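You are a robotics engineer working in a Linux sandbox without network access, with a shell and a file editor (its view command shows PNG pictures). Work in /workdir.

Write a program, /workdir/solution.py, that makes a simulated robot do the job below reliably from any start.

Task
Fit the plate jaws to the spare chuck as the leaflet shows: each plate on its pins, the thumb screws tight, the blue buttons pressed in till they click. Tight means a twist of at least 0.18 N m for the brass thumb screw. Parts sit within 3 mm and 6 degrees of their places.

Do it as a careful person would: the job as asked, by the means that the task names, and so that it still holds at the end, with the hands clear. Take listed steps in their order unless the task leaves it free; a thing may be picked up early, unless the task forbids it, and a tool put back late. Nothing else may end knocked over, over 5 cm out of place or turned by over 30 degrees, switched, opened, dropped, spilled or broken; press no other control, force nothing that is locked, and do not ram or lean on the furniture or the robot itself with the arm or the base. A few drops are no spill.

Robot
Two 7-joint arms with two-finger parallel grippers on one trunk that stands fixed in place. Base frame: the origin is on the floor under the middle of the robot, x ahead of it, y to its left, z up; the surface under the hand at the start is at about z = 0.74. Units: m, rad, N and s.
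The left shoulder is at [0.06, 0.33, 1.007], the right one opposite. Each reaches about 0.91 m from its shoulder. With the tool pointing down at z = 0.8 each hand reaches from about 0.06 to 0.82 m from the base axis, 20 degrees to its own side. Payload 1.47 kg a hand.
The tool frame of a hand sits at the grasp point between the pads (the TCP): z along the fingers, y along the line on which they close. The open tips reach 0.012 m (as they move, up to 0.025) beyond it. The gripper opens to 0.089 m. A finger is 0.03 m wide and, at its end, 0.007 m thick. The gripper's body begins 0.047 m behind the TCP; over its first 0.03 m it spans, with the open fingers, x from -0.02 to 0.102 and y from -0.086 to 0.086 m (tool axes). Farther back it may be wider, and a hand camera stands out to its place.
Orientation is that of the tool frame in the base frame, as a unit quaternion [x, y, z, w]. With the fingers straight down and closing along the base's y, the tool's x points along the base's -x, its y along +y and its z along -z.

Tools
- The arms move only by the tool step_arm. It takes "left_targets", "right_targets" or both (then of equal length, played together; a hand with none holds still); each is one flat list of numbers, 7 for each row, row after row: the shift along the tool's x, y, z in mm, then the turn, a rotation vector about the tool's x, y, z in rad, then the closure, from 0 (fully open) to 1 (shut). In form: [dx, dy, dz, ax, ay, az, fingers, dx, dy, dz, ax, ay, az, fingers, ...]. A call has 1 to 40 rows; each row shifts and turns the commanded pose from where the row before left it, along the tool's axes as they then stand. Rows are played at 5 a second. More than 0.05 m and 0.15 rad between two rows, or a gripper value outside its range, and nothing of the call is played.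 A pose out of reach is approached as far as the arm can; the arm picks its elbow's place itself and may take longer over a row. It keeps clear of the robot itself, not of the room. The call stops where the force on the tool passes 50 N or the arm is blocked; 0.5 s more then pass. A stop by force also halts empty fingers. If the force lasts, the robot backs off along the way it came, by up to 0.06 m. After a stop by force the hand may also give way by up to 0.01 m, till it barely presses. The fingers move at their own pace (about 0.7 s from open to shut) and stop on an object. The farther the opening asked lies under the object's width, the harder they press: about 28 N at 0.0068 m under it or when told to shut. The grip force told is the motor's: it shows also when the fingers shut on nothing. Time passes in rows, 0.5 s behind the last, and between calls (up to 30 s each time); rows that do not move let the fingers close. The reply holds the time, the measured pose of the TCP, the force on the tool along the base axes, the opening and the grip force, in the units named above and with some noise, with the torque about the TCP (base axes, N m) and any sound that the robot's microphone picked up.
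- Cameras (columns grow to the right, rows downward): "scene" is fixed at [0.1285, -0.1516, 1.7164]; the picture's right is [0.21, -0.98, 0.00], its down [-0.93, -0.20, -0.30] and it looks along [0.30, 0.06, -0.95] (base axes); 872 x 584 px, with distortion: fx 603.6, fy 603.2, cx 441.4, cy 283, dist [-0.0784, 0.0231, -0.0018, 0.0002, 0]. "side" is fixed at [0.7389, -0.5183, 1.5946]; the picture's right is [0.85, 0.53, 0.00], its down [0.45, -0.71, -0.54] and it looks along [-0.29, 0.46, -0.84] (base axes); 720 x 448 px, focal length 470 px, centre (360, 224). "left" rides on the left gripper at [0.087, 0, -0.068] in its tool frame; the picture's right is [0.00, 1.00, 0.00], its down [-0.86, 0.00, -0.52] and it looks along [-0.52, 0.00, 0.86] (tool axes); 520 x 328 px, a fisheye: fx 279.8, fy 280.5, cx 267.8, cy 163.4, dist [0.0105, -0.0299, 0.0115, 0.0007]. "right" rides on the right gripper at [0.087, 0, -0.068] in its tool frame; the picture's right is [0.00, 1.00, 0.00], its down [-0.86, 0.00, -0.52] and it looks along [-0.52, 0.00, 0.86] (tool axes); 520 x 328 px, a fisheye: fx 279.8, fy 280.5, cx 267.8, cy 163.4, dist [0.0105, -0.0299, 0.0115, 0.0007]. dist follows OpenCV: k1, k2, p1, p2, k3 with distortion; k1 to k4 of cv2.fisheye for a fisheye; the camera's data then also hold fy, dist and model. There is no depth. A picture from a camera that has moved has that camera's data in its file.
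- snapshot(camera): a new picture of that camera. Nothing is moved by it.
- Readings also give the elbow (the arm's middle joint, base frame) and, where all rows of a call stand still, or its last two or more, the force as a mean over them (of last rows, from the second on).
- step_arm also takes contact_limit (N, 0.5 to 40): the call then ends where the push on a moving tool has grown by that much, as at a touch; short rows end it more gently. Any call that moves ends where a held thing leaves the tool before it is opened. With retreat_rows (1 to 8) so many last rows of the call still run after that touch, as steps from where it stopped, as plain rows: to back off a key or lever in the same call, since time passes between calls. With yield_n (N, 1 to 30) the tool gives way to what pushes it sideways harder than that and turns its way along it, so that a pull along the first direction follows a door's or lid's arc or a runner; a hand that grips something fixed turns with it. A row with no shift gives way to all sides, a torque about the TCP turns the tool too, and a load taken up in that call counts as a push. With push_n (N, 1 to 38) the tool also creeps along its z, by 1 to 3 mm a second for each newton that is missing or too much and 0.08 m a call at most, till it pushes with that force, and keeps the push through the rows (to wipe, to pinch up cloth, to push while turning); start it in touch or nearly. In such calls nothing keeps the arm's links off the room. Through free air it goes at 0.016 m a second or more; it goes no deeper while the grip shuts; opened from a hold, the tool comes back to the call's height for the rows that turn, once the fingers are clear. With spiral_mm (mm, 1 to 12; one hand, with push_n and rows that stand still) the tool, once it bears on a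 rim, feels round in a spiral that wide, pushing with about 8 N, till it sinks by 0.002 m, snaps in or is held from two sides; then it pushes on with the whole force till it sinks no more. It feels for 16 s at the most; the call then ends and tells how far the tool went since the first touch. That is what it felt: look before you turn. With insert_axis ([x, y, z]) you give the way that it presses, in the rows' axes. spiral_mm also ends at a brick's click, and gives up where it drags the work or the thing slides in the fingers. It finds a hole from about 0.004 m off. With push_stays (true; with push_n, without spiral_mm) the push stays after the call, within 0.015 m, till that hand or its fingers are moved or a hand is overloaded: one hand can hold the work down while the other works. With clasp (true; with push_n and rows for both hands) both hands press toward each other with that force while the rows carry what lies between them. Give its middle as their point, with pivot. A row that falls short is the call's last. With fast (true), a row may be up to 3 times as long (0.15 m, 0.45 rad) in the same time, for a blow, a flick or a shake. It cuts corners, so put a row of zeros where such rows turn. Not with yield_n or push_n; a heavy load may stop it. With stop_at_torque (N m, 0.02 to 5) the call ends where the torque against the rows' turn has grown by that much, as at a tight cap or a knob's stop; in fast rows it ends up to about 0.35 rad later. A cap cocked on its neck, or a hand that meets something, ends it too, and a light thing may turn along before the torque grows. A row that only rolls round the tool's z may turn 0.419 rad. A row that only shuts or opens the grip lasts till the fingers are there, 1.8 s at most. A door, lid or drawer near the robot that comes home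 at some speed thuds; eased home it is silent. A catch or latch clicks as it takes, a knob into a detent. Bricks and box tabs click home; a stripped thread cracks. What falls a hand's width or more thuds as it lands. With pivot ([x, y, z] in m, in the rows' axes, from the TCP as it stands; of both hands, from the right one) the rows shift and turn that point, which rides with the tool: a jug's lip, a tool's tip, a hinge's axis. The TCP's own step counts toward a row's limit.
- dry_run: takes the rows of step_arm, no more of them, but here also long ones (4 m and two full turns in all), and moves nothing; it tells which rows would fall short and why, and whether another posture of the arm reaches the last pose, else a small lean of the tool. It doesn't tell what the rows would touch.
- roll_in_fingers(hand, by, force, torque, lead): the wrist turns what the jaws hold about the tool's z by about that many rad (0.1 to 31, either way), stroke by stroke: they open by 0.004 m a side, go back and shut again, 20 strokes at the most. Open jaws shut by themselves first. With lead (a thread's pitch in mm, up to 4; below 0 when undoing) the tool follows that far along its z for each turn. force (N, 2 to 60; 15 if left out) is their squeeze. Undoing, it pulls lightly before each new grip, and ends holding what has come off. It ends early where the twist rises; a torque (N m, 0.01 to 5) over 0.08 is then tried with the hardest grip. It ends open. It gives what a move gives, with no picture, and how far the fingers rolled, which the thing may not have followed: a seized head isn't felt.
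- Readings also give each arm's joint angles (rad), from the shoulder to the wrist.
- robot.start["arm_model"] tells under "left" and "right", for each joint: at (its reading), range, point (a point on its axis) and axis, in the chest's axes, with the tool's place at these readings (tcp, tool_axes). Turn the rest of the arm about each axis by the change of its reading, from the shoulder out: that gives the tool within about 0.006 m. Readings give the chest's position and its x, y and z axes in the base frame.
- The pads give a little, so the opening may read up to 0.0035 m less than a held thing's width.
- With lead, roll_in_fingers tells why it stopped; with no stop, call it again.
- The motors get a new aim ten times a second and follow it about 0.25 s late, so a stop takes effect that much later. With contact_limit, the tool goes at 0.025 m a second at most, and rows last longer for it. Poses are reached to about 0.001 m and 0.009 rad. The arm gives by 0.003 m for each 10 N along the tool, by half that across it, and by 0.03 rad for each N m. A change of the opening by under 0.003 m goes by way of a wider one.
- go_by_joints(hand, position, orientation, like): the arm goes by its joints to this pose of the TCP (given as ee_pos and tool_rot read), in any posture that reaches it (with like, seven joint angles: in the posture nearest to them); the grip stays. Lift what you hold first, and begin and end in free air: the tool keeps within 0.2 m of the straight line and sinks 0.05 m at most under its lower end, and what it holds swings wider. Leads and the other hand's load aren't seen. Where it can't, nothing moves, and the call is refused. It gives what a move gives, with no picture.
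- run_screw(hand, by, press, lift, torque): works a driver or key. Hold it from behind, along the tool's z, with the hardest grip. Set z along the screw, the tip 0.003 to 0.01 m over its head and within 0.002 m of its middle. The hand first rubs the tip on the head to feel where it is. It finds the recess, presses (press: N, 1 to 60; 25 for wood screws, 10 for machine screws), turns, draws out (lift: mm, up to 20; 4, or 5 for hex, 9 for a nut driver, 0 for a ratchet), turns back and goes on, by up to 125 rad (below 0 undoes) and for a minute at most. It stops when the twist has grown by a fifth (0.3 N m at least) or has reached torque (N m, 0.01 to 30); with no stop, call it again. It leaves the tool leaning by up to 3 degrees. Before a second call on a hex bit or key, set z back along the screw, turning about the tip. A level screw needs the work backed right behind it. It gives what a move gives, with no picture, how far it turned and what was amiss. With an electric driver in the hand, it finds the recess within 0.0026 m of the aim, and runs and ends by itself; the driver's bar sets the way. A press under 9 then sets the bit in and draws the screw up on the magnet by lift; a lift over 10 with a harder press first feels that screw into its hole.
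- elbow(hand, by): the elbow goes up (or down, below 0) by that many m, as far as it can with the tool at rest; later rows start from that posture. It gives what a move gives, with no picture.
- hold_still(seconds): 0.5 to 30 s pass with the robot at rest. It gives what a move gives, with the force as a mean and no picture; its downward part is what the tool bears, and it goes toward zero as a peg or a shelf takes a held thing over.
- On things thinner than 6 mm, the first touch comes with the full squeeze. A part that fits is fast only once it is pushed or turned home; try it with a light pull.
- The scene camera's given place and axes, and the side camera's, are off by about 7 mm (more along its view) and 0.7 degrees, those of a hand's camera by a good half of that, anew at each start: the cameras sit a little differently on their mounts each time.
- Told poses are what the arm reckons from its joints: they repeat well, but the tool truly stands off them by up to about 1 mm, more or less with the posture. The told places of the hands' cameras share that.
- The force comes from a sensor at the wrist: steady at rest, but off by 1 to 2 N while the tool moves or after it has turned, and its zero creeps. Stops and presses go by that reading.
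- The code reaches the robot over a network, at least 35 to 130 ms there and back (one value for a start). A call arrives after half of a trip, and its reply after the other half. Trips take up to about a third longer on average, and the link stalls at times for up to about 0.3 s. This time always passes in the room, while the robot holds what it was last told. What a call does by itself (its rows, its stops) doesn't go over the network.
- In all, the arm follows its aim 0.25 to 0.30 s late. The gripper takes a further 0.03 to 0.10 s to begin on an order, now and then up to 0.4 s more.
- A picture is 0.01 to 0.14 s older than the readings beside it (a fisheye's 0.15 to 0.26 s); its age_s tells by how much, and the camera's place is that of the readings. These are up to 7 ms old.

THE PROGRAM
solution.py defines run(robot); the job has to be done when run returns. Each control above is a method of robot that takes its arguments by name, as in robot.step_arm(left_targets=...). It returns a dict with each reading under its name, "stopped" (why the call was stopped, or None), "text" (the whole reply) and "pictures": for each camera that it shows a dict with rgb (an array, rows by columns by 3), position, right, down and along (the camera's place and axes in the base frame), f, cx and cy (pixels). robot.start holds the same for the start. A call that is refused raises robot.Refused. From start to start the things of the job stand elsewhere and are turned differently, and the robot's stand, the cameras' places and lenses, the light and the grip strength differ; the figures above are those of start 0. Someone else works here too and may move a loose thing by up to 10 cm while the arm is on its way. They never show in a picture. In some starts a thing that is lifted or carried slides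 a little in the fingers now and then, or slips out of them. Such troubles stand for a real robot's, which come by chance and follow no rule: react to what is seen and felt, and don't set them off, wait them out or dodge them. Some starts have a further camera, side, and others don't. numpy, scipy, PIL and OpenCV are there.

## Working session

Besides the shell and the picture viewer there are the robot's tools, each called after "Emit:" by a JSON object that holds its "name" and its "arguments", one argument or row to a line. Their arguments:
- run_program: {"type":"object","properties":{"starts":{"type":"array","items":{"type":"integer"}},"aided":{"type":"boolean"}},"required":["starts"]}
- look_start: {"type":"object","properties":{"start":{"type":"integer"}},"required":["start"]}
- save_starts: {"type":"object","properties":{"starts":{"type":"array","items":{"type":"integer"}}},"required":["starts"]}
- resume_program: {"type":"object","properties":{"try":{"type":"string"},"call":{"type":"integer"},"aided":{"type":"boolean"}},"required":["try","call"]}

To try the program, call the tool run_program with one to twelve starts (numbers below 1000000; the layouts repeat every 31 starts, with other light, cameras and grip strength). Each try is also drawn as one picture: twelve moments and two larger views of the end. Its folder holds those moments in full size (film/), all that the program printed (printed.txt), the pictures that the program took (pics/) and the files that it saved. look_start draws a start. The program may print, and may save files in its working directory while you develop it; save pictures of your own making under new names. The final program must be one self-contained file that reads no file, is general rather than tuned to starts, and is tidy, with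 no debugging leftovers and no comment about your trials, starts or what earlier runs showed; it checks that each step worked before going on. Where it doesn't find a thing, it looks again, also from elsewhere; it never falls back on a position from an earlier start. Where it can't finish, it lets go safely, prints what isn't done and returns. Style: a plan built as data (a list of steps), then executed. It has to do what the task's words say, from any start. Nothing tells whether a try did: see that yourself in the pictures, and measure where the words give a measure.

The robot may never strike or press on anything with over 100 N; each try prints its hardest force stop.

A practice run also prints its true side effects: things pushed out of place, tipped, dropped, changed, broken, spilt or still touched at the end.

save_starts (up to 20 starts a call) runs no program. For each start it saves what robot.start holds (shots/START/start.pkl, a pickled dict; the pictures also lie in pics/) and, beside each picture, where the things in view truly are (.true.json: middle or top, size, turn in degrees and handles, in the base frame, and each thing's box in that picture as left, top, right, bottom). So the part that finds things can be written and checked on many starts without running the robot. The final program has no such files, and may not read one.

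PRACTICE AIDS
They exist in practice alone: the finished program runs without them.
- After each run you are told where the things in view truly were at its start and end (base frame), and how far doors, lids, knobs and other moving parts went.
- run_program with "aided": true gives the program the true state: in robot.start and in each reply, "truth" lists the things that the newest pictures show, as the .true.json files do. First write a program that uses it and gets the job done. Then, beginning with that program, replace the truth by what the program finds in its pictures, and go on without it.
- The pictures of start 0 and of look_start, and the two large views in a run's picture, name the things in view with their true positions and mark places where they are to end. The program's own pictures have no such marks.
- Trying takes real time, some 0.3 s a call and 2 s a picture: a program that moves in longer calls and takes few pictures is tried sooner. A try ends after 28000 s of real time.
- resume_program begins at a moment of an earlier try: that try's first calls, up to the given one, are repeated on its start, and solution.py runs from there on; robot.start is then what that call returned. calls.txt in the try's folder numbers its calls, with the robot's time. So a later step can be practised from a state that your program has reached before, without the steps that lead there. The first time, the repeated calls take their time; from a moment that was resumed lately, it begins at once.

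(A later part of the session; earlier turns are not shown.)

```bash
cd /workdir && cat src/h_bench.py
```

```text
# ---------------------------------------------------------------- the bench

PARKING = {"right": pose([-0.03, -0.39, 0.27], hand_turn(0)), "left": pose([-0.1, 0.45, 0.29], hand_turn(0))}
NO_LOAD = np.zeros((0, 3))

# Sights as x and y of what is looked at, the hand's yaw and tilt, and the camera's distance; in mm and degrees.
SURVEYS = {"right": ((20, -230, 90, 25, 270), (-70, -200, 90, 10, 230), (110, -200, 90, 10, 230), (20, -20, 90, 25, 280),
                     (90, -110, 0, 20, 270), (-60, -110, 0, 20, 270), (100, -10, -90, 10, 260), (-70, -10, -90, 10, 260),
                     (20, -220, -90, 25, 270)),
           "left": ((10, 200, -90, 25, 280), (0, -40, -90, 20, 250), (0, 0, 0, 15, 280), (0, -70, 90, 0, 260),
                    (0, -30, 90, 10, 210), (10, 160, 90, 20, 280))}
OUTSKIRTS = {"right": ((-70, -360, 90, 20, 280), (150, -340, 90, 20, 280), (170, -180, 0, 35, 290), (-150, -150, 0, 15, 260),
                       (150, -340, -90, 20, 280), (-70, -360, -90, 20, 280)),
             "left": ((-80, 130, 90, 10, 260), (130, 130, 90, 10, 260), (170, 30, 0, 35, 290), (-150, 60, 0, 15, 260),
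                      (130, 290, -90, 15, 280), (-80, 290, -90, 15, 280))}


class Bench:
    """What is known of the things on the table, and the looking and travelling over it."""

    def __init__(self, robot):
        self.robot = robot
        self.arms = self.right, self.left = Arm(robot, "right"), Arm(robot, "left")
        self.working = self.right
        self.ground, self.chuck, self.calibrated = bare_board(), np.eye(4), False
        self.parts, self.plates = [], []
        # The jaws that bear a plate, and how deep a part is in each socket that has one.
        self.seated, self.depths = set(), {}

    # ---- what is known

    def seat(self, jaw):
        return seat_of(self.chuck, jaw)

    def fitted(self, socket, depth=None):
        return standing(socket.kind, holes_of(self.seat(socket.jaw))[socket.index], depth or self.depths[socket])

    def chuck_holes(self):
        """The open holes on top of the chuck, be they in a bare jaw or in its plate."""
        holes = [holes_of(self.seat(jaw))[index] for jaw in JAWS if jaw in self.seated
                 for index in range(len(PLATE_HOLES)) if Socket(jaw, index) not in self.depths]
        holes += [[*self.seat(jaw)[:2, 3], *JAW_HOLES[0, 2:]] for jaw in JAWS if jaw not in self.seated]
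        return np.array(holes)

    def terrain(self, without=(), seated=()):
        """The terrain, as if these things were gone and these jaws had plates; unscrewed plates get a wide berth."""
        terrain = Terrain(self.ground.heights)
        terrain.holes = np.vstack([RACK_HOLES, self.chuck_holes()])
        terrain.add_chuck(self.chuck)
        for jaw in self.seated.union(seated):
            terrain.add_plate(self.seat(jaw), 0 if Socket(jaw, 0) in self.depths else 4 * MM)
        for thing in self.plates + self.parts + [self.fitted(socket) for socket in self.depths]:
            if not any(thing is other for other in without):
                (terrain.add_part if isinstance(thing, Part) else terrain.add_plate)(thing)
        return terrain

    def forget(self, thing):
        self.parts, self.plates = ([other for other in things if other is not thing] for things in (self.parts, self.plates))

    def loose(self, kind):
        return [part for part in self.parts if part.kind is kind]

    def missing(self):
        return (len(self.plates) + len(self.seated) < len(JAWS)
                or any(sum(thing.kind is kind for thing in (*self.parts, *self.depths)) < kind.count for kind in (SCREW, BUTTON)))

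    # ---- travelling

    def hands(self):
        return self.arms if self.working is self.right else self.arms[::-1]

    def travel(self, arm, goal, load=NO_LOAD):
        """Go up, over and down to a pose, at the lowest level where the hand and its load clear everything."""
        if arm is not self.working:
            self.travel(self.working, PARKING[self.working.side])
            self.working = arm
        terrain, start = self.terrain(), arm.pose
        terrain.lift(50 * MM)
        gaps = sorted(round(gap, 3) for gap in (arm.gap, arm.gap if len(load) else (1 - arm.closure) * FULL_GAP))
        body = np.vstack([hand_points(*gaps)[1], load])
        for level in np.arange(min(start[2, 3], goal[2, 3]), 0.42, 12 * MM):
            first, last = (shifted(T, max(level - T[2, 3], 0) * UP) for T in (start, goal))
            corners = [first, arm.eased(first), arm.eased(last), last]
            poses = [T for a, b in zip(corners, corners[1:]) for T in arm.way(arm.board @ a, arm.board @ b, 9 * MM)]
            if terrain.clearance(shifted(inverse(arm.board) @ poses, -10 * MM * UP), body).min() > 5 * MM:
                return arm.fly(*corners, goal, stride=(30 if len(load) else 42) * MM)
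        raise Trouble(f"the {arm.side} hand has no free way")

    # ---- looking

    def look_over(self, arm, sights):
        """Yield a view for each of these sights that the hand has room for."""
        terrain = self.terrain()
        arm.set_gap(FULL_GAP, now=False)
        for x, y, yaw, tilt, distance in sights:
            T = arm.looking_at(np.array([x, y, 25]) * MM, yaw * DEG, tilt * DEG, distance * MM)
            lowered = shifted(T, -15 * MM * UP)[None]
            if arm.reaches(T) and terrain.clearance(lowered, hand_points(FULL_GAP, FULL_GAP)[1])[0] > 5 * MM:
                self.travel(arm, T)
                yield arm.look()

    def find_the_board(self):
        """Find the board roughly, in the first picture or else from places over the table."""
        arm = self.right
        view = arm.view_of(self.robot.start["pictures"]["right"])
        self.left.swing(PARKING["left"])
        for x, y in ((-0.05, -0.3), (-0.05, -0.15), (-0.17, -0.3), (0.05, -0.3), (-0.05, -0.4), (-0.05, 0.0), (None, None)):
            score, found = find_pattern(view, KIT_HOLES, turned=40, moved=0.5)
            if score >= 7:
                self.left.board = self.right.board = arm.board @ found
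                return
            if x is not None:
                arm.fly(pose([x, y, 0.29], hand_turn(0, 25 * DEG)))
                view = arm.look()
        raise Trouble("the board is not to be seen")

    def survey(self):
        """Calibrate both hands' cameras on the kit's holes, and find all things."""
        views = []
        for arm in self.arms:
            arm.board = self.right.board
            own = list(self.look_over(arm, SURVEYS[arm.side]))
            arm.calibrate(own)
            views += own
        self.calibrated = True
        add_cloths(self.ground, views)
        add_leaflet(self.ground, views)
        self.take_stock(views)
        self.search(views=views)

    def take_stock(self, views):
        """Forget the loose things that these views show to be gone, and note those that they show anew."""
        for plate in find_plates(views, self.ground):
            if all(np.linalg.norm(plate[:3, 3] - self.seat(jaw)[:3, 3]) > 10 * MM for jaw in self.seated):
                if plate[2, 2] > np.cos(3 * DEG):
                    plate = pose(plate[:3, 3], turn(np.arctan2(plate[1, 0], plate[0, 0]) * UP))
                self.plates = [plate] + [old for old in self.plates if np.linalg.norm(old[:3, 3] - plate[:3, 3]) > 30 * MM]
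        for part in self.parts:
            near = [view for view in views if np.linalg.norm(view.eye - part.centre) < 0.3]
            near = showing(near, part, self.terrain([part]))
            if len(near) > 1 and not any(borne_out([view], part, 4 * MM) for view in near):
                self.forget(part)
        ground = self.terrain(without=self.parts)
        places = places_over(ground, (TABLE_EDGE - 15 * MM, -0.48), (0.32, 0.42))
        for kind in (SCREW, BUTTON):
            known = self.loose(kind) + [self.fitted(socket) for socket in self.depths if socket.kind is kind]
            self.parts[:0] = find_parts(views, kind, ground, places, known)

    def search(self, near=None, views=()):
        """Look for missing things: first round a place, then all over the board, then farther out."""
        rounds = [(arm, sights[arm.side]) for sights in (SURVEYS, OUTSKIRTS)[bool(views):] for arm in self.arms]
        if near is not None:
            x, y = np.clip(near[:2] / MM, (-150, -340), (170, 280))
            rounds[:0] = [(self.working, [(x, y, yaw, 12, 240) for yaw in (90, 0, -90)]),
                          (self.working, [(x, y, yaw, 30, 290) for yaw in (-120, -45, 45, 120)])]
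        views = list(views)
        for arm, sights in rounds:
            if not self.missing():
                break
            for view in self.look_over(arm, sights):
                register(view, np.vstack([RACK_HOLES, self.chuck_holes()]))
                views.append(view)
            if len(views) > 1:
                self.take_stock(views[-15:])

    def locate_chuck(self, view, turned=4, moved=8 * MM):
        """The chuck stands loose on the board: bring its pose up to date by the holes that a view shows."""
        holes = self.chuck_holes()
        _, change = find_pattern(view, holes, turned, moved)
        if change is None:
            return
        kept, pixels = view.match(holes_of(change, holes), 3 * MM)
        if len(kept) >= (3 if moved < 10 * MM else 4):
            def misses(x):
                return (view.project(apply(level_nudge(x) @ change, holes[kept, :3])) - pixels).ravel()

            fit = least_squares(misses, np.zeros(3), loss="soft_l1")
            if np.quantile(np.abs(fit.fun), 0.7) < 1.5:
                self.chuck = level_nudge(fit.x) @ change @ self.chuck

    def sits_well(self, view, jaw):
        register(view, self.chuck_holes())
        seat = self.seat(jaw)
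        seen = fit_plate([view], seat)
        return (seen is not None and np.linalg.norm(seen[:3, 3] - seat[:3, 3]) < 2.5 * MM
                and np.linalg.norm(turn_vector(seat[:3, :3].T @ seen[:3, :3])) < 3.5 * DEG)

    def inspect(self):
        """Look down on the chuck; a plate or part that no view shows in its place no longer counts as fitted."""
        jaws, sockets = {jaw for jaw in self.seated if Socket(jaw, 0) not in self.depths}, set(self.depths)
        x, y = self.chuck[:2, 3] / MM
        for arm in self.hands():
            for view in self.look_over(arm, [(x, y, yaw, 20, 250) for yaw in (0, 70, -70)]):
                self.locate_chuck(view, turned=30, moved=0.11)
                jaws = {jaw for jaw in jaws if not self.sits_well(view, jaw)}
                sockets = {socket for socket in sockets if not borne_out([view], self.fitted(socket))}
                if not jaws and not sockets:
                    return True
        self.seated -= jaws
        self.depths = {socket: depth for socket, depth in self.depths.items() if socket not in sockets}
        return False
```

```bash
cd /workdir && cat src/i_skills.py
```

```text
# ---------------------------------------------------------------- the work

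HOVER = 50 * MM
PLATE_GRIPS = [pose([PLATE_MIDDLE, 0, 13.4 * MM], hand_turn(side * 90 * DEG)) for side in (1, -1)]
PLATE_OPENING = 73 * MM
PECKS = np.vstack([np.zeros((2, 2)), circle(6) * 1.0 * MM, circle(6)[:, ::-1] * 1.9 * MM])
# How deep the tip of a screw or a button is in its socket.
SET_IN, RUN_DOWN, SCREWED_HOME, CLICKED_HOME = in_mm(10.5, 15.3, 16.5, 8)
STROKE, SCREW_PITCH, TIGHT = 5.0, 1 * MM, 0.2


class Fitter(Bench):
    """The steps of the job. Each checks its own result and raises Trouble if that is not right."""

    def __init__(self, robot):
        super().__init__(robot)
        self.taken = None
        self.judged = []

    # ---- taking and letting go

    def grasp(self, arm, thing, grip, width):
        """Close in on a thing from over it and grip it."""
        self.forget(thing)
        if arm.feel(grip, 5) > 3.5 * MM:
            arm.failed.append(grip)
            raise Trouble("the hand met something on its way down")
        arm.set_gap(0)
        if not width - 4.5 * MM < arm.gap < width + 3 * MM:
            arm.failed.append(grip)
            raise Trouble(f"the fingers closed to {arm.gap / MM:.0f} mm, not {width / MM:.0f} mm")

    def lift(self, arm, load):
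        """Lift what the fingers hold; from under a plate's edge it is first drawn out."""
        grip, terrain = arm.pose, self.terrain()
        outwards = unit((grip - self.chuck)[:3, 3] * [1, 1, 0])
        ways = [shifted(grip, 4 * MM * UP + out * outwards) for out in np.arange(0, 60, 4) * MM]
        free = next((T for T in ways if not terrain.overhangs(apply(T, load))), ways[0])
        for goal in ([] if free is ways[0] else [ways[0], free]) + [shifted(free, 16 * MM * UP)]:
            if arm.feel(goal, 10) > 5 * MM:
                arm.failed.append(grip)
                raise Trouble("the thing did not come up")
        self.taken = shifted(free, -4 * MM * UP), load

    def check_hold(self, arm, width):
        if arm.gap < width - 5 * MM:
            raise Trouble("the thing has slipped out of the fingers")

    def release(self, arm, gap):
        self.taken = None
        arm.set_gap(gap)
        arm.fly(shifted(arm.pose, HOVER * way_out(arm.pose)), stride=15 * MM)

    def let_go(self):
        """Set down what the hand still holds where it was taken, open the fingers and rise."""
        arm = self.working
        arm.play()
        if self.taken and arm.gap > 2 * MM:
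            (grip, load), self.taken = self.taken, None
            if arm.feel(shifted(arm.pose, 20 * MM * UP), 10) < 5 * MM:
                self.travel(arm, shifted(grip, 20 * MM * UP), load)
                arm.feel(grip, 4)
        self.taken = None
        if arm.closure == 1:
            arm.set_gap(arm.gap + FINGER_PLAY)
        if arm.pose[2, 3] < PLATE_TOP + HOVER:
            arm.fly(shifted(arm.pose, HOVER * way_out(arm.pose)), stride=15 * MM)

    def recover(self):
        """After a trouble: let go, and see how things now stand."""
        place = self.working.pose[:3, 3]
        self.let_go()
        if self.calibrated:
            if np.linalg.norm((place - self.chuck[:3, 3])[:2]) < 0.16:
                self.inspect()
            self.search(place)

    # ---- moving screws and buttons

    def seize(self, move):
        """Grip a move's part where it now shows; gives the part in the tool's frame."""
        arm, part = move.arm, move.part
        arm.set_gap(move.width + FINGER_PLAY, now=False)
        self.travel(arm, shifted(move.grip, HOVER * way_out(move.grip)))
        seen = borne_out([arm.look()], part)
        if seen is None:
            self.forget(part)
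            raise Trouble(f"the {part.kind.name} is no longer as it was")
        grip = shifted(move.grip, seen.centre - part.centre)
        self.grasp(arm, part, grip, move.width)
        held = part.moved(inverse(move.grip))
        held.centre += (inverse(arm.pose) @ grip)[:3, 3] * [1, 0, 1]
        return held

    def carry(self, move):
        """Take a part and bring it to the move's target, where it is still held."""
        arm, held = move.arm, self.seize(move)
        if in_same_hole(move.part, move.target):
            return
        load = held.slices().reshape(-1, 3)
        self.lift(arm, load)
        found = best_hold(np.zeros((1, 1)), -Router.MOST, Grips(arm, self.terrain(), move.target, Holds.only(held, move.width)))
        if found is None:
            raise Trouble(f"the {held.kind.name} cannot be put down as it is held")
        self.travel(arm, shifted(found[1], 28 * MM * UP), load)
        self.check_hold(arm, move.width)
        if move.target.lean > 45 * DEG:
            arm.feel(shifted(found[1], -MM * UP), 3)
        else:
            self.insert(arm, held, move.target)
        self.check_hold(arm, move.width)

    def in_hand(self, view, held):
        """How the part lies in the fingers, as the hand's camera shows it."""
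        seen, share = refine([view], held.moved(view.tool), held=True, firm=(0.5, 0.5, 15))
        seen = seen.moved(inverse(view.tool))
        return Part(held.kind, seen.centre, unit(seen.axis * [1, 0, 1])) if share > 0.25 else held

    def insert(self, arm, held, target):
        """Set the held part's tip into the hole under it."""
        kind, holes = target.kind, self.terrain().holes
        hole = holes[np.linalg.norm(holes[:, :2] - target.centre[:2], axis=1).argmin()]
        depth = hole[2] - target.at(kind.tip)[2]

        def sunk():
            return hole[2] - apply(arm.pose, held.at(kind.tip))[2]

        for attempt in range(4):
            view = arm.look()
            held = self.in_hand(view, held)
            kept, pixels = view.match(hole[None], 4 * MM)
            mouth = view.hit(pixels[0], hole[2]) if len(kept) else hole[:3]
            axis = arm.pose[:3, :3] @ held.axis
            R = turn(unit(np.cross(axis, -UP)) * angle_between(axis, -UP)) @ arm.pose[:3, :3]
            touching = pose(mouth + np.r_[PECKS[2 * attempt], 0] - R @ held.at(kind.tip), R)
            arm.fly(shifted(touching, 6 * MM * UP), stride=12 * MM)
            arm.feel(shifted(touching, -depth * UP), 3)
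            if sunk() < 0.5 * depth and not arm.heard("snap"):
                arm.play(rest=2, push_n=8, spiral_mm=3.5, insert_axis=held.axis.tolist())
            if sunk() > 0.5 * depth or arm.heard("snap") or arm.gap < 2 * MM:
                return
            if arm.feel(shifted(touching, 20 * MM * UP), 6) > 5 * MM:
                return
        raise Trouble(f"the {kind.name} does not find its hole")

    def set_aside(self, move):
        """Make a move that ends at a stop on the part's way."""
        self.carry(move)
        self.release(move.arm, move.width + FINGER_PLAY)
        rest = move.rest
        if rest.lean < 45 * DEG:
            rest = Part(rest.kind, rest.at(0.4 * (rest.kind.tip - rest.kind.shoulder)), rest.axis)
            self.parts[:0] = [rest] if borne_out([move.arm.look()], rest) else []
        self.search(rest.centre)

    def make_ready(self):
        """Stand in the racks all parts that could not be taken straight to a socket once the plates are on."""
        goals = {SCREW: self.fitted(Socket("right", 0), SET_IN), BUTTON: self.fitted(Socket("right", 3), CLICKED_HOME)}
        self.parts.sort(key=lambda part: -round(part.lean))
        for _ in range(40):
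            part = next((part for part in self.parts if part not in self.judged), None)
            if part is None:
                return
            goal, later, move = goals[part.kind], self.terrain(self.parts + self.plates, JAWS), None
            if later.overhangs(part.slices().reshape(-1, 3)) or not Router(self.arms, later, goal).move(part, goal, Router.EASY):
                move = Router(self.arms, self.terrain([part]), goal).route(part, direct=False)
            if move is None or np.linalg.norm(move.rest.centre - part.centre) < 10 * MM:
                self.judged.append(part)
            else:
                self.set_aside(move)

    def choose(self, goal):
        """The next move that brings a part nearer to this hole, or else frees one."""
        if not self.loose(goal.kind):
            self.search()
        parts = sorted(self.loose(goal.kind), key=lambda part: np.linalg.norm(part.centre - goal.centre))
        if not parts:
            raise Trouble(f"no {goal.kind.name} is to be seen")
        routers = []
        for part in parts:
            routers.append(Router(self.arms, self.terrain([part]), goal))
            move = routers[-1].move(part, goal, Router.MOST if in_same_hole(part, goal) else Router.EASY)
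            if move:
                return move
        moves = [move for router, part in zip(routers, parts) if (move := router.route(part))]
        if moves:
            return min(moves, key=lambda move: move.risk)
        for other in self.parts:
            if any(0 < np.linalg.norm(other.centre - part.centre) < 70 * MM for part in parts):
                move = Router(self.arms, self.terrain([other]), replace(goal, kind=other.kind)).route(other, direct=False)
                if move:
                    return move
        self.forget(parts[0])
        raise Trouble(f"no {goal.kind.name} can be gripped where it lies")

    def bring(self, goal):
        """Bring a part into its hole; gives the arm, which still holds it."""
        for _ in range(8):
            move = self.choose(goal)
            if move.target is goal:
                self.carry(move)
                return move.arm
            self.set_aside(move)
        raise Trouble(f"the {goal.kind.name} gets no nearer to its hole")

    # ---- fitting screws and buttons

    def see_fitted(self, arm, socket, depth):
        """Note a part as fitted if the hand's camera shows it in its socket."""
        view = arm.look()
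        self.locate_chuck(view)
        self.depths.pop(socket, None)
        if not borne_out([view], self.fitted(socket, depth)):
            raise Trouble(f"the {socket.kind.name} does not show in its place")
        self.depths[socket] = depth

    def press_button(self, socket):
        arm = self.bring(self.fitted(socket, CLICKED_HOME))
        for push in (10, 18):
            if not arm.heard("snap"):
                arm.play(rest=2, push_n=push, spiral_mm=1, insert_axis=(-arm.pose[2, :3]).tolist())
        if not arm.heard("snap") and arm.feel(shifted(arm.pose, 6 * MM * UP), 3) < 3 * MM:
            raise Trouble("the button did not click")
        self.release(arm, 2 * BUTTON.radius + FINGER_PLAY)
        self.see_fitted(arm, socket, CLICKED_HOME)

    def set_screw(self, socket):
        if not self.inspect():
            raise Trouble("something on the chuck is out of place")
        arm = self.bring(self.fitted(socket, SET_IN))
        self.release(arm, 2 * SCREW.radius + FINGER_PLAY)
        self.see_fitted(arm, socket, SET_IN)

    def straddle(self, socket):
        """Put open fingers round the head of a screw in its socket; gives the arm and its poses through one stroke."""
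        def start(arm):
            place = self.fitted(socket, SCREWED_HOME).at(4.5 * MM - tip_reach(2 * SCREW.radius))
            return pose(place, hand_turn(arm.bearing(place) + STROKE / 2))

        arm = next((arm for arm in self.hands() if arm.reaches(start(arm)) and arm.reaches(shifted(start(arm), HOVER * UP))), None)
        if arm is None:
            raise Trouble("no hand reaches the screw")
        arm.set_gap(2 * SCREW.radius + FINGER_PLAY, now=False)
        self.travel(arm, shifted(start(arm), HOVER * UP))
        self.see_fitted(arm, socket, self.depths[socket])
        if arm.feel(start(arm), 5) > 3 * MM:
            raise Trouble("the hand met something on its way to the screw")
        return arm, [arm.aim @ pose(1.2 * SCREW_PITCH * angle / (2 * np.pi) * UP, turn(angle * UP))
                     for angle in np.linspace(0, STROKE, 13)]

    def twist(self, arm, steps):
        if arm.play(steps, rest=0)["stopped"]:
            raise Trouble(f"the turning was {arm.reply['stopped']}")
        self.check_hold(arm, 2 * SCREW.radius)

    def run_down(self, socket):
        """Turn a screw most of its way in, so that it keeps its plate on the jaw while the others are tightened."""
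        arm, stroke = self.straddle(socket)
        opening, back = 2 * SCREW.radius + FINGER_PLAY, []
        for _ in range(6):
            self.twist(arm, [*back, 1.0, *stroke[1:]])
            back = [closure_for(opening), *stroke[-2::-1], None]
        self.release(arm, opening)
        self.see_fitted(arm, socket, RUN_DOWN)

    def tighten(self, socket):
        """Turn a screw until it resists a slow trial turn with the full twist, then finish with a brisk turn."""
        arm, stroke = self.straddle(socket)
        opening, back = 2 * SCREW.radius + FINGER_PLAY, []
        trial = [stroke[0] @ pose(R=turn(angle * UP)) for angle in (0.1, 0.2, 0.3, 0.4)]
        for _ in range(9):
            self.twist(arm, [*back, 1.0])
            if "torque" in (arm.play(trial, rest=0, stop_at_torque=TIGHT)["stopped"] or ""):
                self.twist(arm, [arm.aim @ pose(R=turn(0.41 * row * UP)) for row in range(1, 6)])
                self.release(arm, opening)
                return self.see_fitted(arm, socket, SCREWED_HOME)
            self.twist(arm, [stroke[1], *stroke[2:]])
            back = [closure_for(opening), *stroke[-2::-1], None]
        raise Trouble("the screw does not get tight")

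    # ---- fitting plates

    def choose_plate(self, seat):
        """The arm, the plate and the grip on it with the most room, both where it lies and on its seat."""
        if not self.plates:
            self.search()
        body, choices = hand_points(PLATE_WIDTH, PLATE_OPENING)[1], []
        for plate in self.plates:
            terrain = self.terrain([plate])
            for (cost, arm), grip in product(((0, self.left), (2, self.right)), PLATE_GRIPS):
                ends = np.array([plate @ grip, shifted(seat @ grip, 3 * MM * UP)])
                if all(arm.can_work_at(T, terrain) for T in ends):
                    score = room_score(terrain.clearance(shifted(ends, MM * UP), body)).sum() - 4 * arm.distrust(ends[0])
                    twists = wrap(hand_yaw(ends) - [arm.bearing(T[:3, 3]) for T in ends])
                    far = np.linalg.norm(plate[:3, 3] - seat[:3, 3])
                    choices.append((score - cost - 0.05 * np.ptp(twists) - far, arm, plate, grip))
        if not choices or max(choice[0] for choice in choices) == -np.inf:
            raise Trouble("no plate can be gripped")
        return max(choices, key=lambda choice: choice[0])[1:]

    def fit_jaw_plate(self, jaw):
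        seat = self.seat(jaw)
        arm, plate, grip = self.choose_plate(seat)
        arm.set_gap(PLATE_OPENING, now=False)
        self.travel(arm, shifted(plate @ grip, HOVER * UP))
        seen = fit_plate([arm.look()], plate, 5 * MM, firm=1)
        if seen is None:
            self.forget(plate)
            raise Trouble("the plate is no longer where it was")
        held = inverse(grip)
        load = apply(held, np.vstack([PLATE_OUTLINE, PLATE_OUTLINE - PLATE_THICKNESS * UP]))
        self.grasp(arm, plate, seen @ grip, PLATE_WIDTH)
        self.lift(arm, load)
        self.travel(arm, shifted(seat @ grip, 28 * MM * UP), load)
        seated = self.set_on_pins(arm, held, seat)
        # The plate's weight lies over the jaw's end, so it is left leaning inwards on its pins.
        inwards = shifted(seated, -2.5 * MM * seat[:3, 0])
        arm.move(shifted(inwards, 1.5 * MM * UP))
        arm.move(shifted(inwards, -1.5 * MM * UP))
        arm.set_gap(PLATE_WIDTH + 4 * MM)
        self.release(arm, PLATE_WIDTH + 13 * MM)
        self.seated.add(jaw)
        if not self.sits_well(arm.look(), jaw) and not self.inspect():
            raise Trouble("a plate does not sit level on its pins")

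    def set_on_pins(self, arm, held, seat):
        """Line the held plate up by sight and lower it, until it goes down over its pins; gives the tool's pose there."""
        for attempt, peck in enumerate(np.vstack([PECKS[:1], PECKS])):
            self.check_hold(arm, PLATE_WIDTH)
            view = arm.look()
            register(view, self.chuck_holes())
            seen = next((seen for within in (4 * MM, 9 * MM)
                         if (seen := fit_plate([view], view.tool @ held, within)) is not None), None)
            if seen is None:
                raise Trouble("the plate has shifted too far in the fingers")
            held = inverse(view.tool) @ seen
            seated = shifted(seat, np.r_[peck, 0]) @ inverse(seen) @ arm.pose
            arm.fly(shifted(seated, 13 * MM * UP), stride=10 * MM)
            if attempt:
                arm.feel(shifted(seated, -5 * MM * UP), 12)
                if arm.pose[2, 3] - seated[2, 3] < 0.5 * PIN_HEIGHT:
                    return pose([*arm.pose[:2, 3], seated[2, 3]], arm.pose[:3, :3])
                arm.fly(shifted(seated, 13 * MM * UP), stride=10 * MM)
        raise Trouble("the plate does not go onto its pins")

    # ---- the end

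    def check_all(self):
        if not self.inspect():
            raise Trouble("something on the chuck is out of place")

    def withdraw(self):
        self.working.set_gap(FULL_GAP, now=False)
        self.travel(self.working, PARKING[self.working.side])


def in_same_hole(part, other):
    return max(part.lean, other.lean) < 20 * DEG and np.linalg.norm((part.centre - other.centre) * [1, 1, 0.4]) < 5 * MM
```

```bash
cd /workdir && cat src/j_plan.py src/g_grips.py
```

```text
# ---------------------------------------------------------------- the plan

@dataclass
class Step:
    """A step is done once its action has run through; if it has a test, for as long as that holds."""
    name: str
    action: Callable
    test: Callable = None
    tries: int = 8
    ran: bool = False

    def is_done(self):
        return self.test() if self.test else self.ran


def make_plan(fitter):
    """The leaflet's steps in its order, after the looking and the laying ready."""
    def plate_step(jaw):
        return Step(f"set a plate on the pins of the {jaw} jaw", partial(fitter.fit_jaw_plate, jaw), lambda: jaw in fitter.seated)

    def part_step(name, action, socket, depth, tries=8):
        return Step(f"{name} the {socket.jaw} plate", partial(action, socket), lambda: fitter.depths.get(socket, 0) >= depth, tries)

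    screws = [Socket(jaw, 0) for jaw in JAWS]
    buttons = [Socket(jaw, index) for jaw in ("far", "right", "left", "near") for index in (3, 4)]
    return [
        Step("find the board", fitter.find_the_board, tries=1),
        Step("find the plates, screws and buttons", fitter.survey, tries=3),
        Step("stand awkward screws and buttons in the racks", fitter.make_ready, tries=12),
        *(plate_step(jaw) for jaw in JAWS),
        *(part_step("set a thumb screw into", fitter.set_screw, socket, SET_IN) for socket in screws),
        *(part_step("run down the thumb screw of", fitter.run_down, socket, RUN_DOWN, tries=4) for socket in screws),
        *(part_step("tighten the thumb screw of", fitter.tighten, socket, SCREWED_HOME, tries=3) for socket in screws),
        *(part_step(f"press button {socket.index - 2} into", fitter.press_button, socket, CLICKED_HOME) for socket in buttons),
        Step("look the work over", fitter.check_all, tries=4),
        Step("take the hands clear", fitter.withdraw, tries=2),
    ]


def attempt(name, action, robot):
    try:
        action()
        return True
    except (Trouble, robot.Refused) as trouble:
        print(f"{name}: {trouble}")
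        return False


def run(robot):
    fitter = Fitter(robot)
    plan = make_plan(fitter)
    while (open_steps := [step for step in plan if not step.is_done()]) and open_steps[0].tries:
        step = open_steps[0]
        step.tries -= 1
        step.ran = attempt(step.name, step.action, robot)
        if step.ran:
            print("Done:", step.name)
        else:
            attempt("look again", fitter.recover, robot)
    if open_steps:
        attempt("let go", fitter.let_go, robot)
        attempt("take the hands clear", fitter.withdraw, robot)
        print("Not done:", *(step.name for step in open_steps), sep="\n  ")
# ---------------------------------------------------------------- choosing how to hold a part

BENDS = np.arange(-170, 181, 10) * DEG
OFFSETS = np.array([[x, 0, -depth] for x, depth in
                    product(range(-16, 17, 4), (-9.5, -7.7, -5.5, -3.5, -1.5, 0.5, 2, 3.5, 5.5))]) * MM
STEEPEST = 70 * DEG
FINGER_PLAY = 9 * MM


def skin(rings, step):
    """Points on the sides of a body, given the corners of its cross sections."""
    def between(a, b):
        return np.linspace(a, b, int(np.linalg.norm(b - a, axis=-1).max() / step) + 2)

    return np.vstack([between(ring[k - 1], ring[k]) for pair in zip(rings, rings[1:])
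                      for ring in between(*pair) for k in range(len(ring))])


def box_rings(*sections):
    """Cross sections along the tool's z, each given as z, x from, x to and half its width in mm."""
    return np.array([[[x0, -y, z], [x1, -y, z], [x1, y, z], [x0, y, z]] for z, x0, x1, y in sections]) * MM


HAND_BODY = np.vstack([skin(rings, 9 * MM) for rings in (
    box_rings((-43, 0, 0, 54), (-43, -24, 24, 54), (-75, -28, 28, 54), (-100, -39, 39, 48), (-215, -46, 46, 46)),
    box_rings((-80, -35, -35, 20), (-80, -60, -35, 20), (-122, -60, -35, 20)),
    box_rings((-62, 90, 94, 30), (-73, 25, 100, 30), (-86, 25, 106, 30), (-125, 25, 80, 30)))])


@cache
def hand_points(narrow, wide):
    """A few points on the finger tips, and points on the whole hand, as the fingers move between two openings."""
    rings = finger_rings(narrow)
    rings[:, 2:] = finger_rings(wide)[:, 2:]
    face = rings[0].copy()
    face[2:] = rings[0, 1::-1]
    tips, fingers = skin([face, rings[0]], 4 * MM), np.vstack([skin(rings[:4], 4 * MM), skin(rings[3:], 7 * MM)])
    tips, fingers = (np.unique(np.vstack([points, points * [1, -1, 1]]).round(6), axis=0) for points in (tips, fingers))
    return tips[::3], np.vstack([tips, fingers, HAND_BODY])


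def way_out(poses):
    """The steepest way out from round a part: square to the line on which the fingers close."""
    closing = poses[..., :3, 1]
    return unit(UP - closing * closing[..., 2:])


def room_score(margins):
    return np.where(margins > 0, np.interp(margins, Terrain.MARGINS, (-6, -3, -1.5, -0.5, 0)), -np.inf)


@dataclass(eq=False)
class Holds:
    """Ways to pinch a part, in the tool's frame: its axis by bend; its centre and a score by bend and offset."""
    width: float
    axes: np.ndarray
    centres: np.ndarray
    firmness: np.ndarray

    @classmethod
    def pinching(cls, kind, width, axes, along, contacts, doubt=0):
        """The holds at a place along the axis; contacts are the points round it that the pads could touch."""
        reach = tip_reach(width)
        middles = OFFSETS + reach * UP
        touched = middles[:, None] + contacts[:, None]
        inside = np.minimum(PAD_HALF_WIDTH - np.abs(touched[..., 0]), reach - touched[..., 2])
        surfaces = np.array([Part(kind, -along * axis, axis).slices().reshape(-1, 3) for axis in axes])
        too_wide = np.where(np.abs(surfaces[..., 1]) > width / 2 + 0.5 * MM, surfaces[..., 2], np.inf).min(axis=1)
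        usable = (inside.max(axis=-1) > 2.5 * MM) & (too_wide[:, None] + OFFSETS[:, 2] > MM)
        firmness = np.where(usable, 8 * np.sqrt(ramp(inside, 0, 4 * MM).mean(axis=-1)) - 8 - doubt, -np.inf)
        return cls(width, axes, middles - along * axes[:, None], firmness)

    @classmethod
    def only(cls, held, width):
        return cls(width, held.axis[None], held.centre[None, None], np.zeros((1, 1)))

    def poses(self, part):
        """The poses of the hand, by bend, offset and roll about the part's axis."""
        def frames(sides, axes):
            sides, axes = np.broadcast_arrays(sides, axes)
            return np.stack([np.cross(sides, axes), sides, axes], axis=-1)

        level = unit(np.cross(UP, part.axis) + [0, 1e-6, 0])
        rolled = frames(circle(24) @ [level, np.cross(part.axis, level)], part.axis)
        turns = rolled @ np.swapaxes(frames(across(self.axes)[:, 0], self.axes), 1, 2)[:, None, None]
        poses = np.tile(np.eye(4), (*self.firmness.shape, len(rolled), 1, 1))
        poses[..., :3, :3] = turns
        poses[..., :3, 3] = part.centre - (turns @ self.centres[:, :, None, :, None])[..., 0]
        return poses


@cache
def holds_for(kind):
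    """A part is held across its head; in tight places also across its shank or by the faces of its head."""
    (t0, t1, radius, _), (s0, s1, thin, _) = kind.sections[0], kind.sections[-1]
    bent, line = np.c_[np.sin(BENDS), 0 * BENDS, np.cos(BENDS)], np.linspace(-0.45, 0.45, 9)[:, None]
    ring = np.insert(circle(12), 1, 0, axis=1) * 0.85 * radius
    return (Holds.pinching(kind, 2 * radius, bent, 0, bent[:, None] * line * (t1 - t0)),
            Holds.pinching(kind, 2 * thin, bent, (s0 + s1) / 2, bent[:, None] * line * (s1 - s0), 2),
            Holds.pinching(kind, t1 - t0, np.array([[0, 1.0, 0], [0, -1.0, 0]]), 0, np.array([ring, ring]), 1))


class Grips:
    """The scored poses of one hand round a part. The costly checks are made only for those that would be chosen."""

    def __init__(self, arm, terrain, part, holds):
        self.arm, self.terrain, self.poses = arm, terrain, holds.poses(part)
        tips, self.body = hand_points(holds.width, holds.width + FINGER_PLAY)
        tilts, rolls = np.arccos(np.clip(-self.poses[..., 2, 2], -1, 1)), np.abs(self.poses[..., 2, 1])
        twists = wrap(hand_yaw(self.poses) - arm.bearing(part.centre))
        self.ease = -(tilts / (60 * DEG)) ** 2 - (tilts / (55 * DEG)) ** 6 - 3 * rolls - 0.02 * twists ** 2
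        self.ease -= 4 * arm.distrust(self.poses)
        self.scores = np.full(tilts.shape, -np.inf)
        some = (tilts < STEEPEST) & (rolls < 0.75) & (self.poses[..., 2, 0] > -0.66) & np.isfinite(holds.firmness)[..., None]
        self.scores[some] = self.ease[some] + room_score(terrain.clearance(self.poses[some], tips))
        self.checked = set()

    def check(self, bend, offset):
        """Check the best roll for this hold; gives its pose if that had been done before."""
        roll = self.scores[bend, offset].argmax()
        if (bend, roll) in self.checked:
            return self.poses[bend, offset, roll]
        self.checked.add((bend, roll))
        some = np.flatnonzero(np.isfinite(self.scores[bend, :, roll]))
        poses = self.poses[bend, some, roll]
        margins = self.terrain.clearance(poses, self.body)
        for back in in_mm(8, 20, 40) if abs(poses[0, 2, 1]) > 0.02 else ():
            margins = np.minimum(margins, self.terrain.clearance(shifted(poses, back * way_out(poses)), self.body))
        if margins.any() and not self.arm.can_work_at(poses[margins.argmax()], self.terrain):
            margins = 0 * margins
        self.scores[bend, some, roll] = self.ease[bend, some, roll] + room_score(margins)
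        return None


def best_hold(values, least, *ends):
    """The hold that scores best with its grips at each end: the score and the poses, or None under the least score."""
    while True:
        totals = values + sum(grips.scores.max(axis=2) for grips in ends)
        best = np.unravel_index(totals.argmax(), totals.shape)
        if totals[best] <= least:
            return None
        poses = [grips.check(*best) for grips in ends]
        if all(T is not None for T in poses):
            return totals[best], *poses


def set_down(kind, place, axis):
    """A part with this axis just over a flat place."""
    return Part(kind, place + (MM - Part(kind, np.zeros(3), axis).slices()[..., 2].min()) * UP, axis)


@dataclass
class Move:
    risk: float
    arm: Arm
    part: Part
    grip: np.ndarray
    width: float
    target: Part
    rest: Part


class Router:
    """Finds the least risky way for a part to a hole. On the way it may be set down at stops, to be gripped anew."""
    LEAST, EASY, MOST = 3.0, 8.5, 70.0
    # At the racks' edges, where a steep hand has room: x, y and the direction of the part's tip.
    FLAT_PLACES = ((89, -232, 90), (-21, -249, 90), (-73, -249, 90), (-110, -161, 0), (-110, -213, 0), (89, -138, -90))

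    def __init__(self, arms, terrain, goal):
        self.arms, self.terrain, self.goal, self.known = arms, terrain, goal, {}
        kind = goal.kind

        def crowding(place, reach):
            around = place[:2] + np.vstack([circle(32) * r for r in np.arange(0, reach, 3 * MM)])
            return np.mean(terrain.height(around) > place[2] + MM)

        holes = SCREW_RACK if kind is SCREW else RACK_HOLES
        holes = sorted((hole for hole in holes if not crowding(hole, 18 * MM)), key=lambda hole: crowding(hole, 70 * MM))
        stands, beds, tops = [standing(kind, hole, 0.6 * (kind.tip - kind.shoulder)) for hole in holes], [], []
        for x, y, heading in self.FLAT_PLACES:
            place = np.array([x * MM, y * MM, (SCREW_RACK if x > 30 else BUTTON_RACK)[0, 2]])
            tip = turn(heading * DEG * UP)[:, 0]
            if not crowding(place + 8 * MM * tip, 24 * MM):
                bed, top = set_down(kind, place, tip), set_down(kind, place + 5 * MM * tip, UP)
                beds.append((bed, bed, set_down(kind, place - 3 * MM * tip, unit(tip + 0.47 * UP))))
                tops.append((top, top))
        # A stop is the pose in which the part comes to rest, then the poses in which it may be let go.
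        self.stops = [(stand, stand) for stand in stands], beds, tops

    def remembered(self, make, *key):
            self.known[key] = make(*key)

    def move(self, part, target, most):
        """The best single move under this risk; the head's sides and the first arm are preferred."""
        best, bend = None, 21 * DEG if target is self.goal else np.pi
        for holds, arm in product(holds_for(part.kind)[:1 if target.lean < 45 * DEG else None], self.arms):
            values = np.where(holds.axes[:, 2:] >= np.cos(bend), holds.firmness, -np.inf) - self.LEAST
            ends = [self.remembered(Grips, arm, self.terrain, part, holds)] if values.max() > -most else []
            if ends and best_hold(values, -most, *ends):
                found = best_hold(values, -most, *ends, self.remembered(Grips, arm, self.terrain, target, holds))
                if found:
                    best, most = Move(-found[0], arm, part, found[1], holds.width, target, target), -found[0] - 2.5
        return best

    def route(self, part, levels=3, direct=True):
        """The first move of the best way by so many levels of stops, with the risk of the whole way; or None."""
        best = self.move(part, self.goal, self.MOST) if direct else None
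        for level, stops in enumerate(self.stops[:levels]):
            tried = 0
            for rest, *targets in stops:
                if tried == 2 or (best and best.risk < (2 * level + 2) * self.LEAST + 1):
                    break
                onward = self.remembered(self.route, rest, level, level == 0)
                for target in targets[:1 if part.lean < 120 * DEG else 2] if onward else ():
                    move = self.move(part, target, (best.risk - 1 if best else self.MOST) - onward.risk)
                    if move:
                        best = replace(move, risk=move.risk + onward.risk, rest=rest)
                tried += bool(onward and best)
        return best
```

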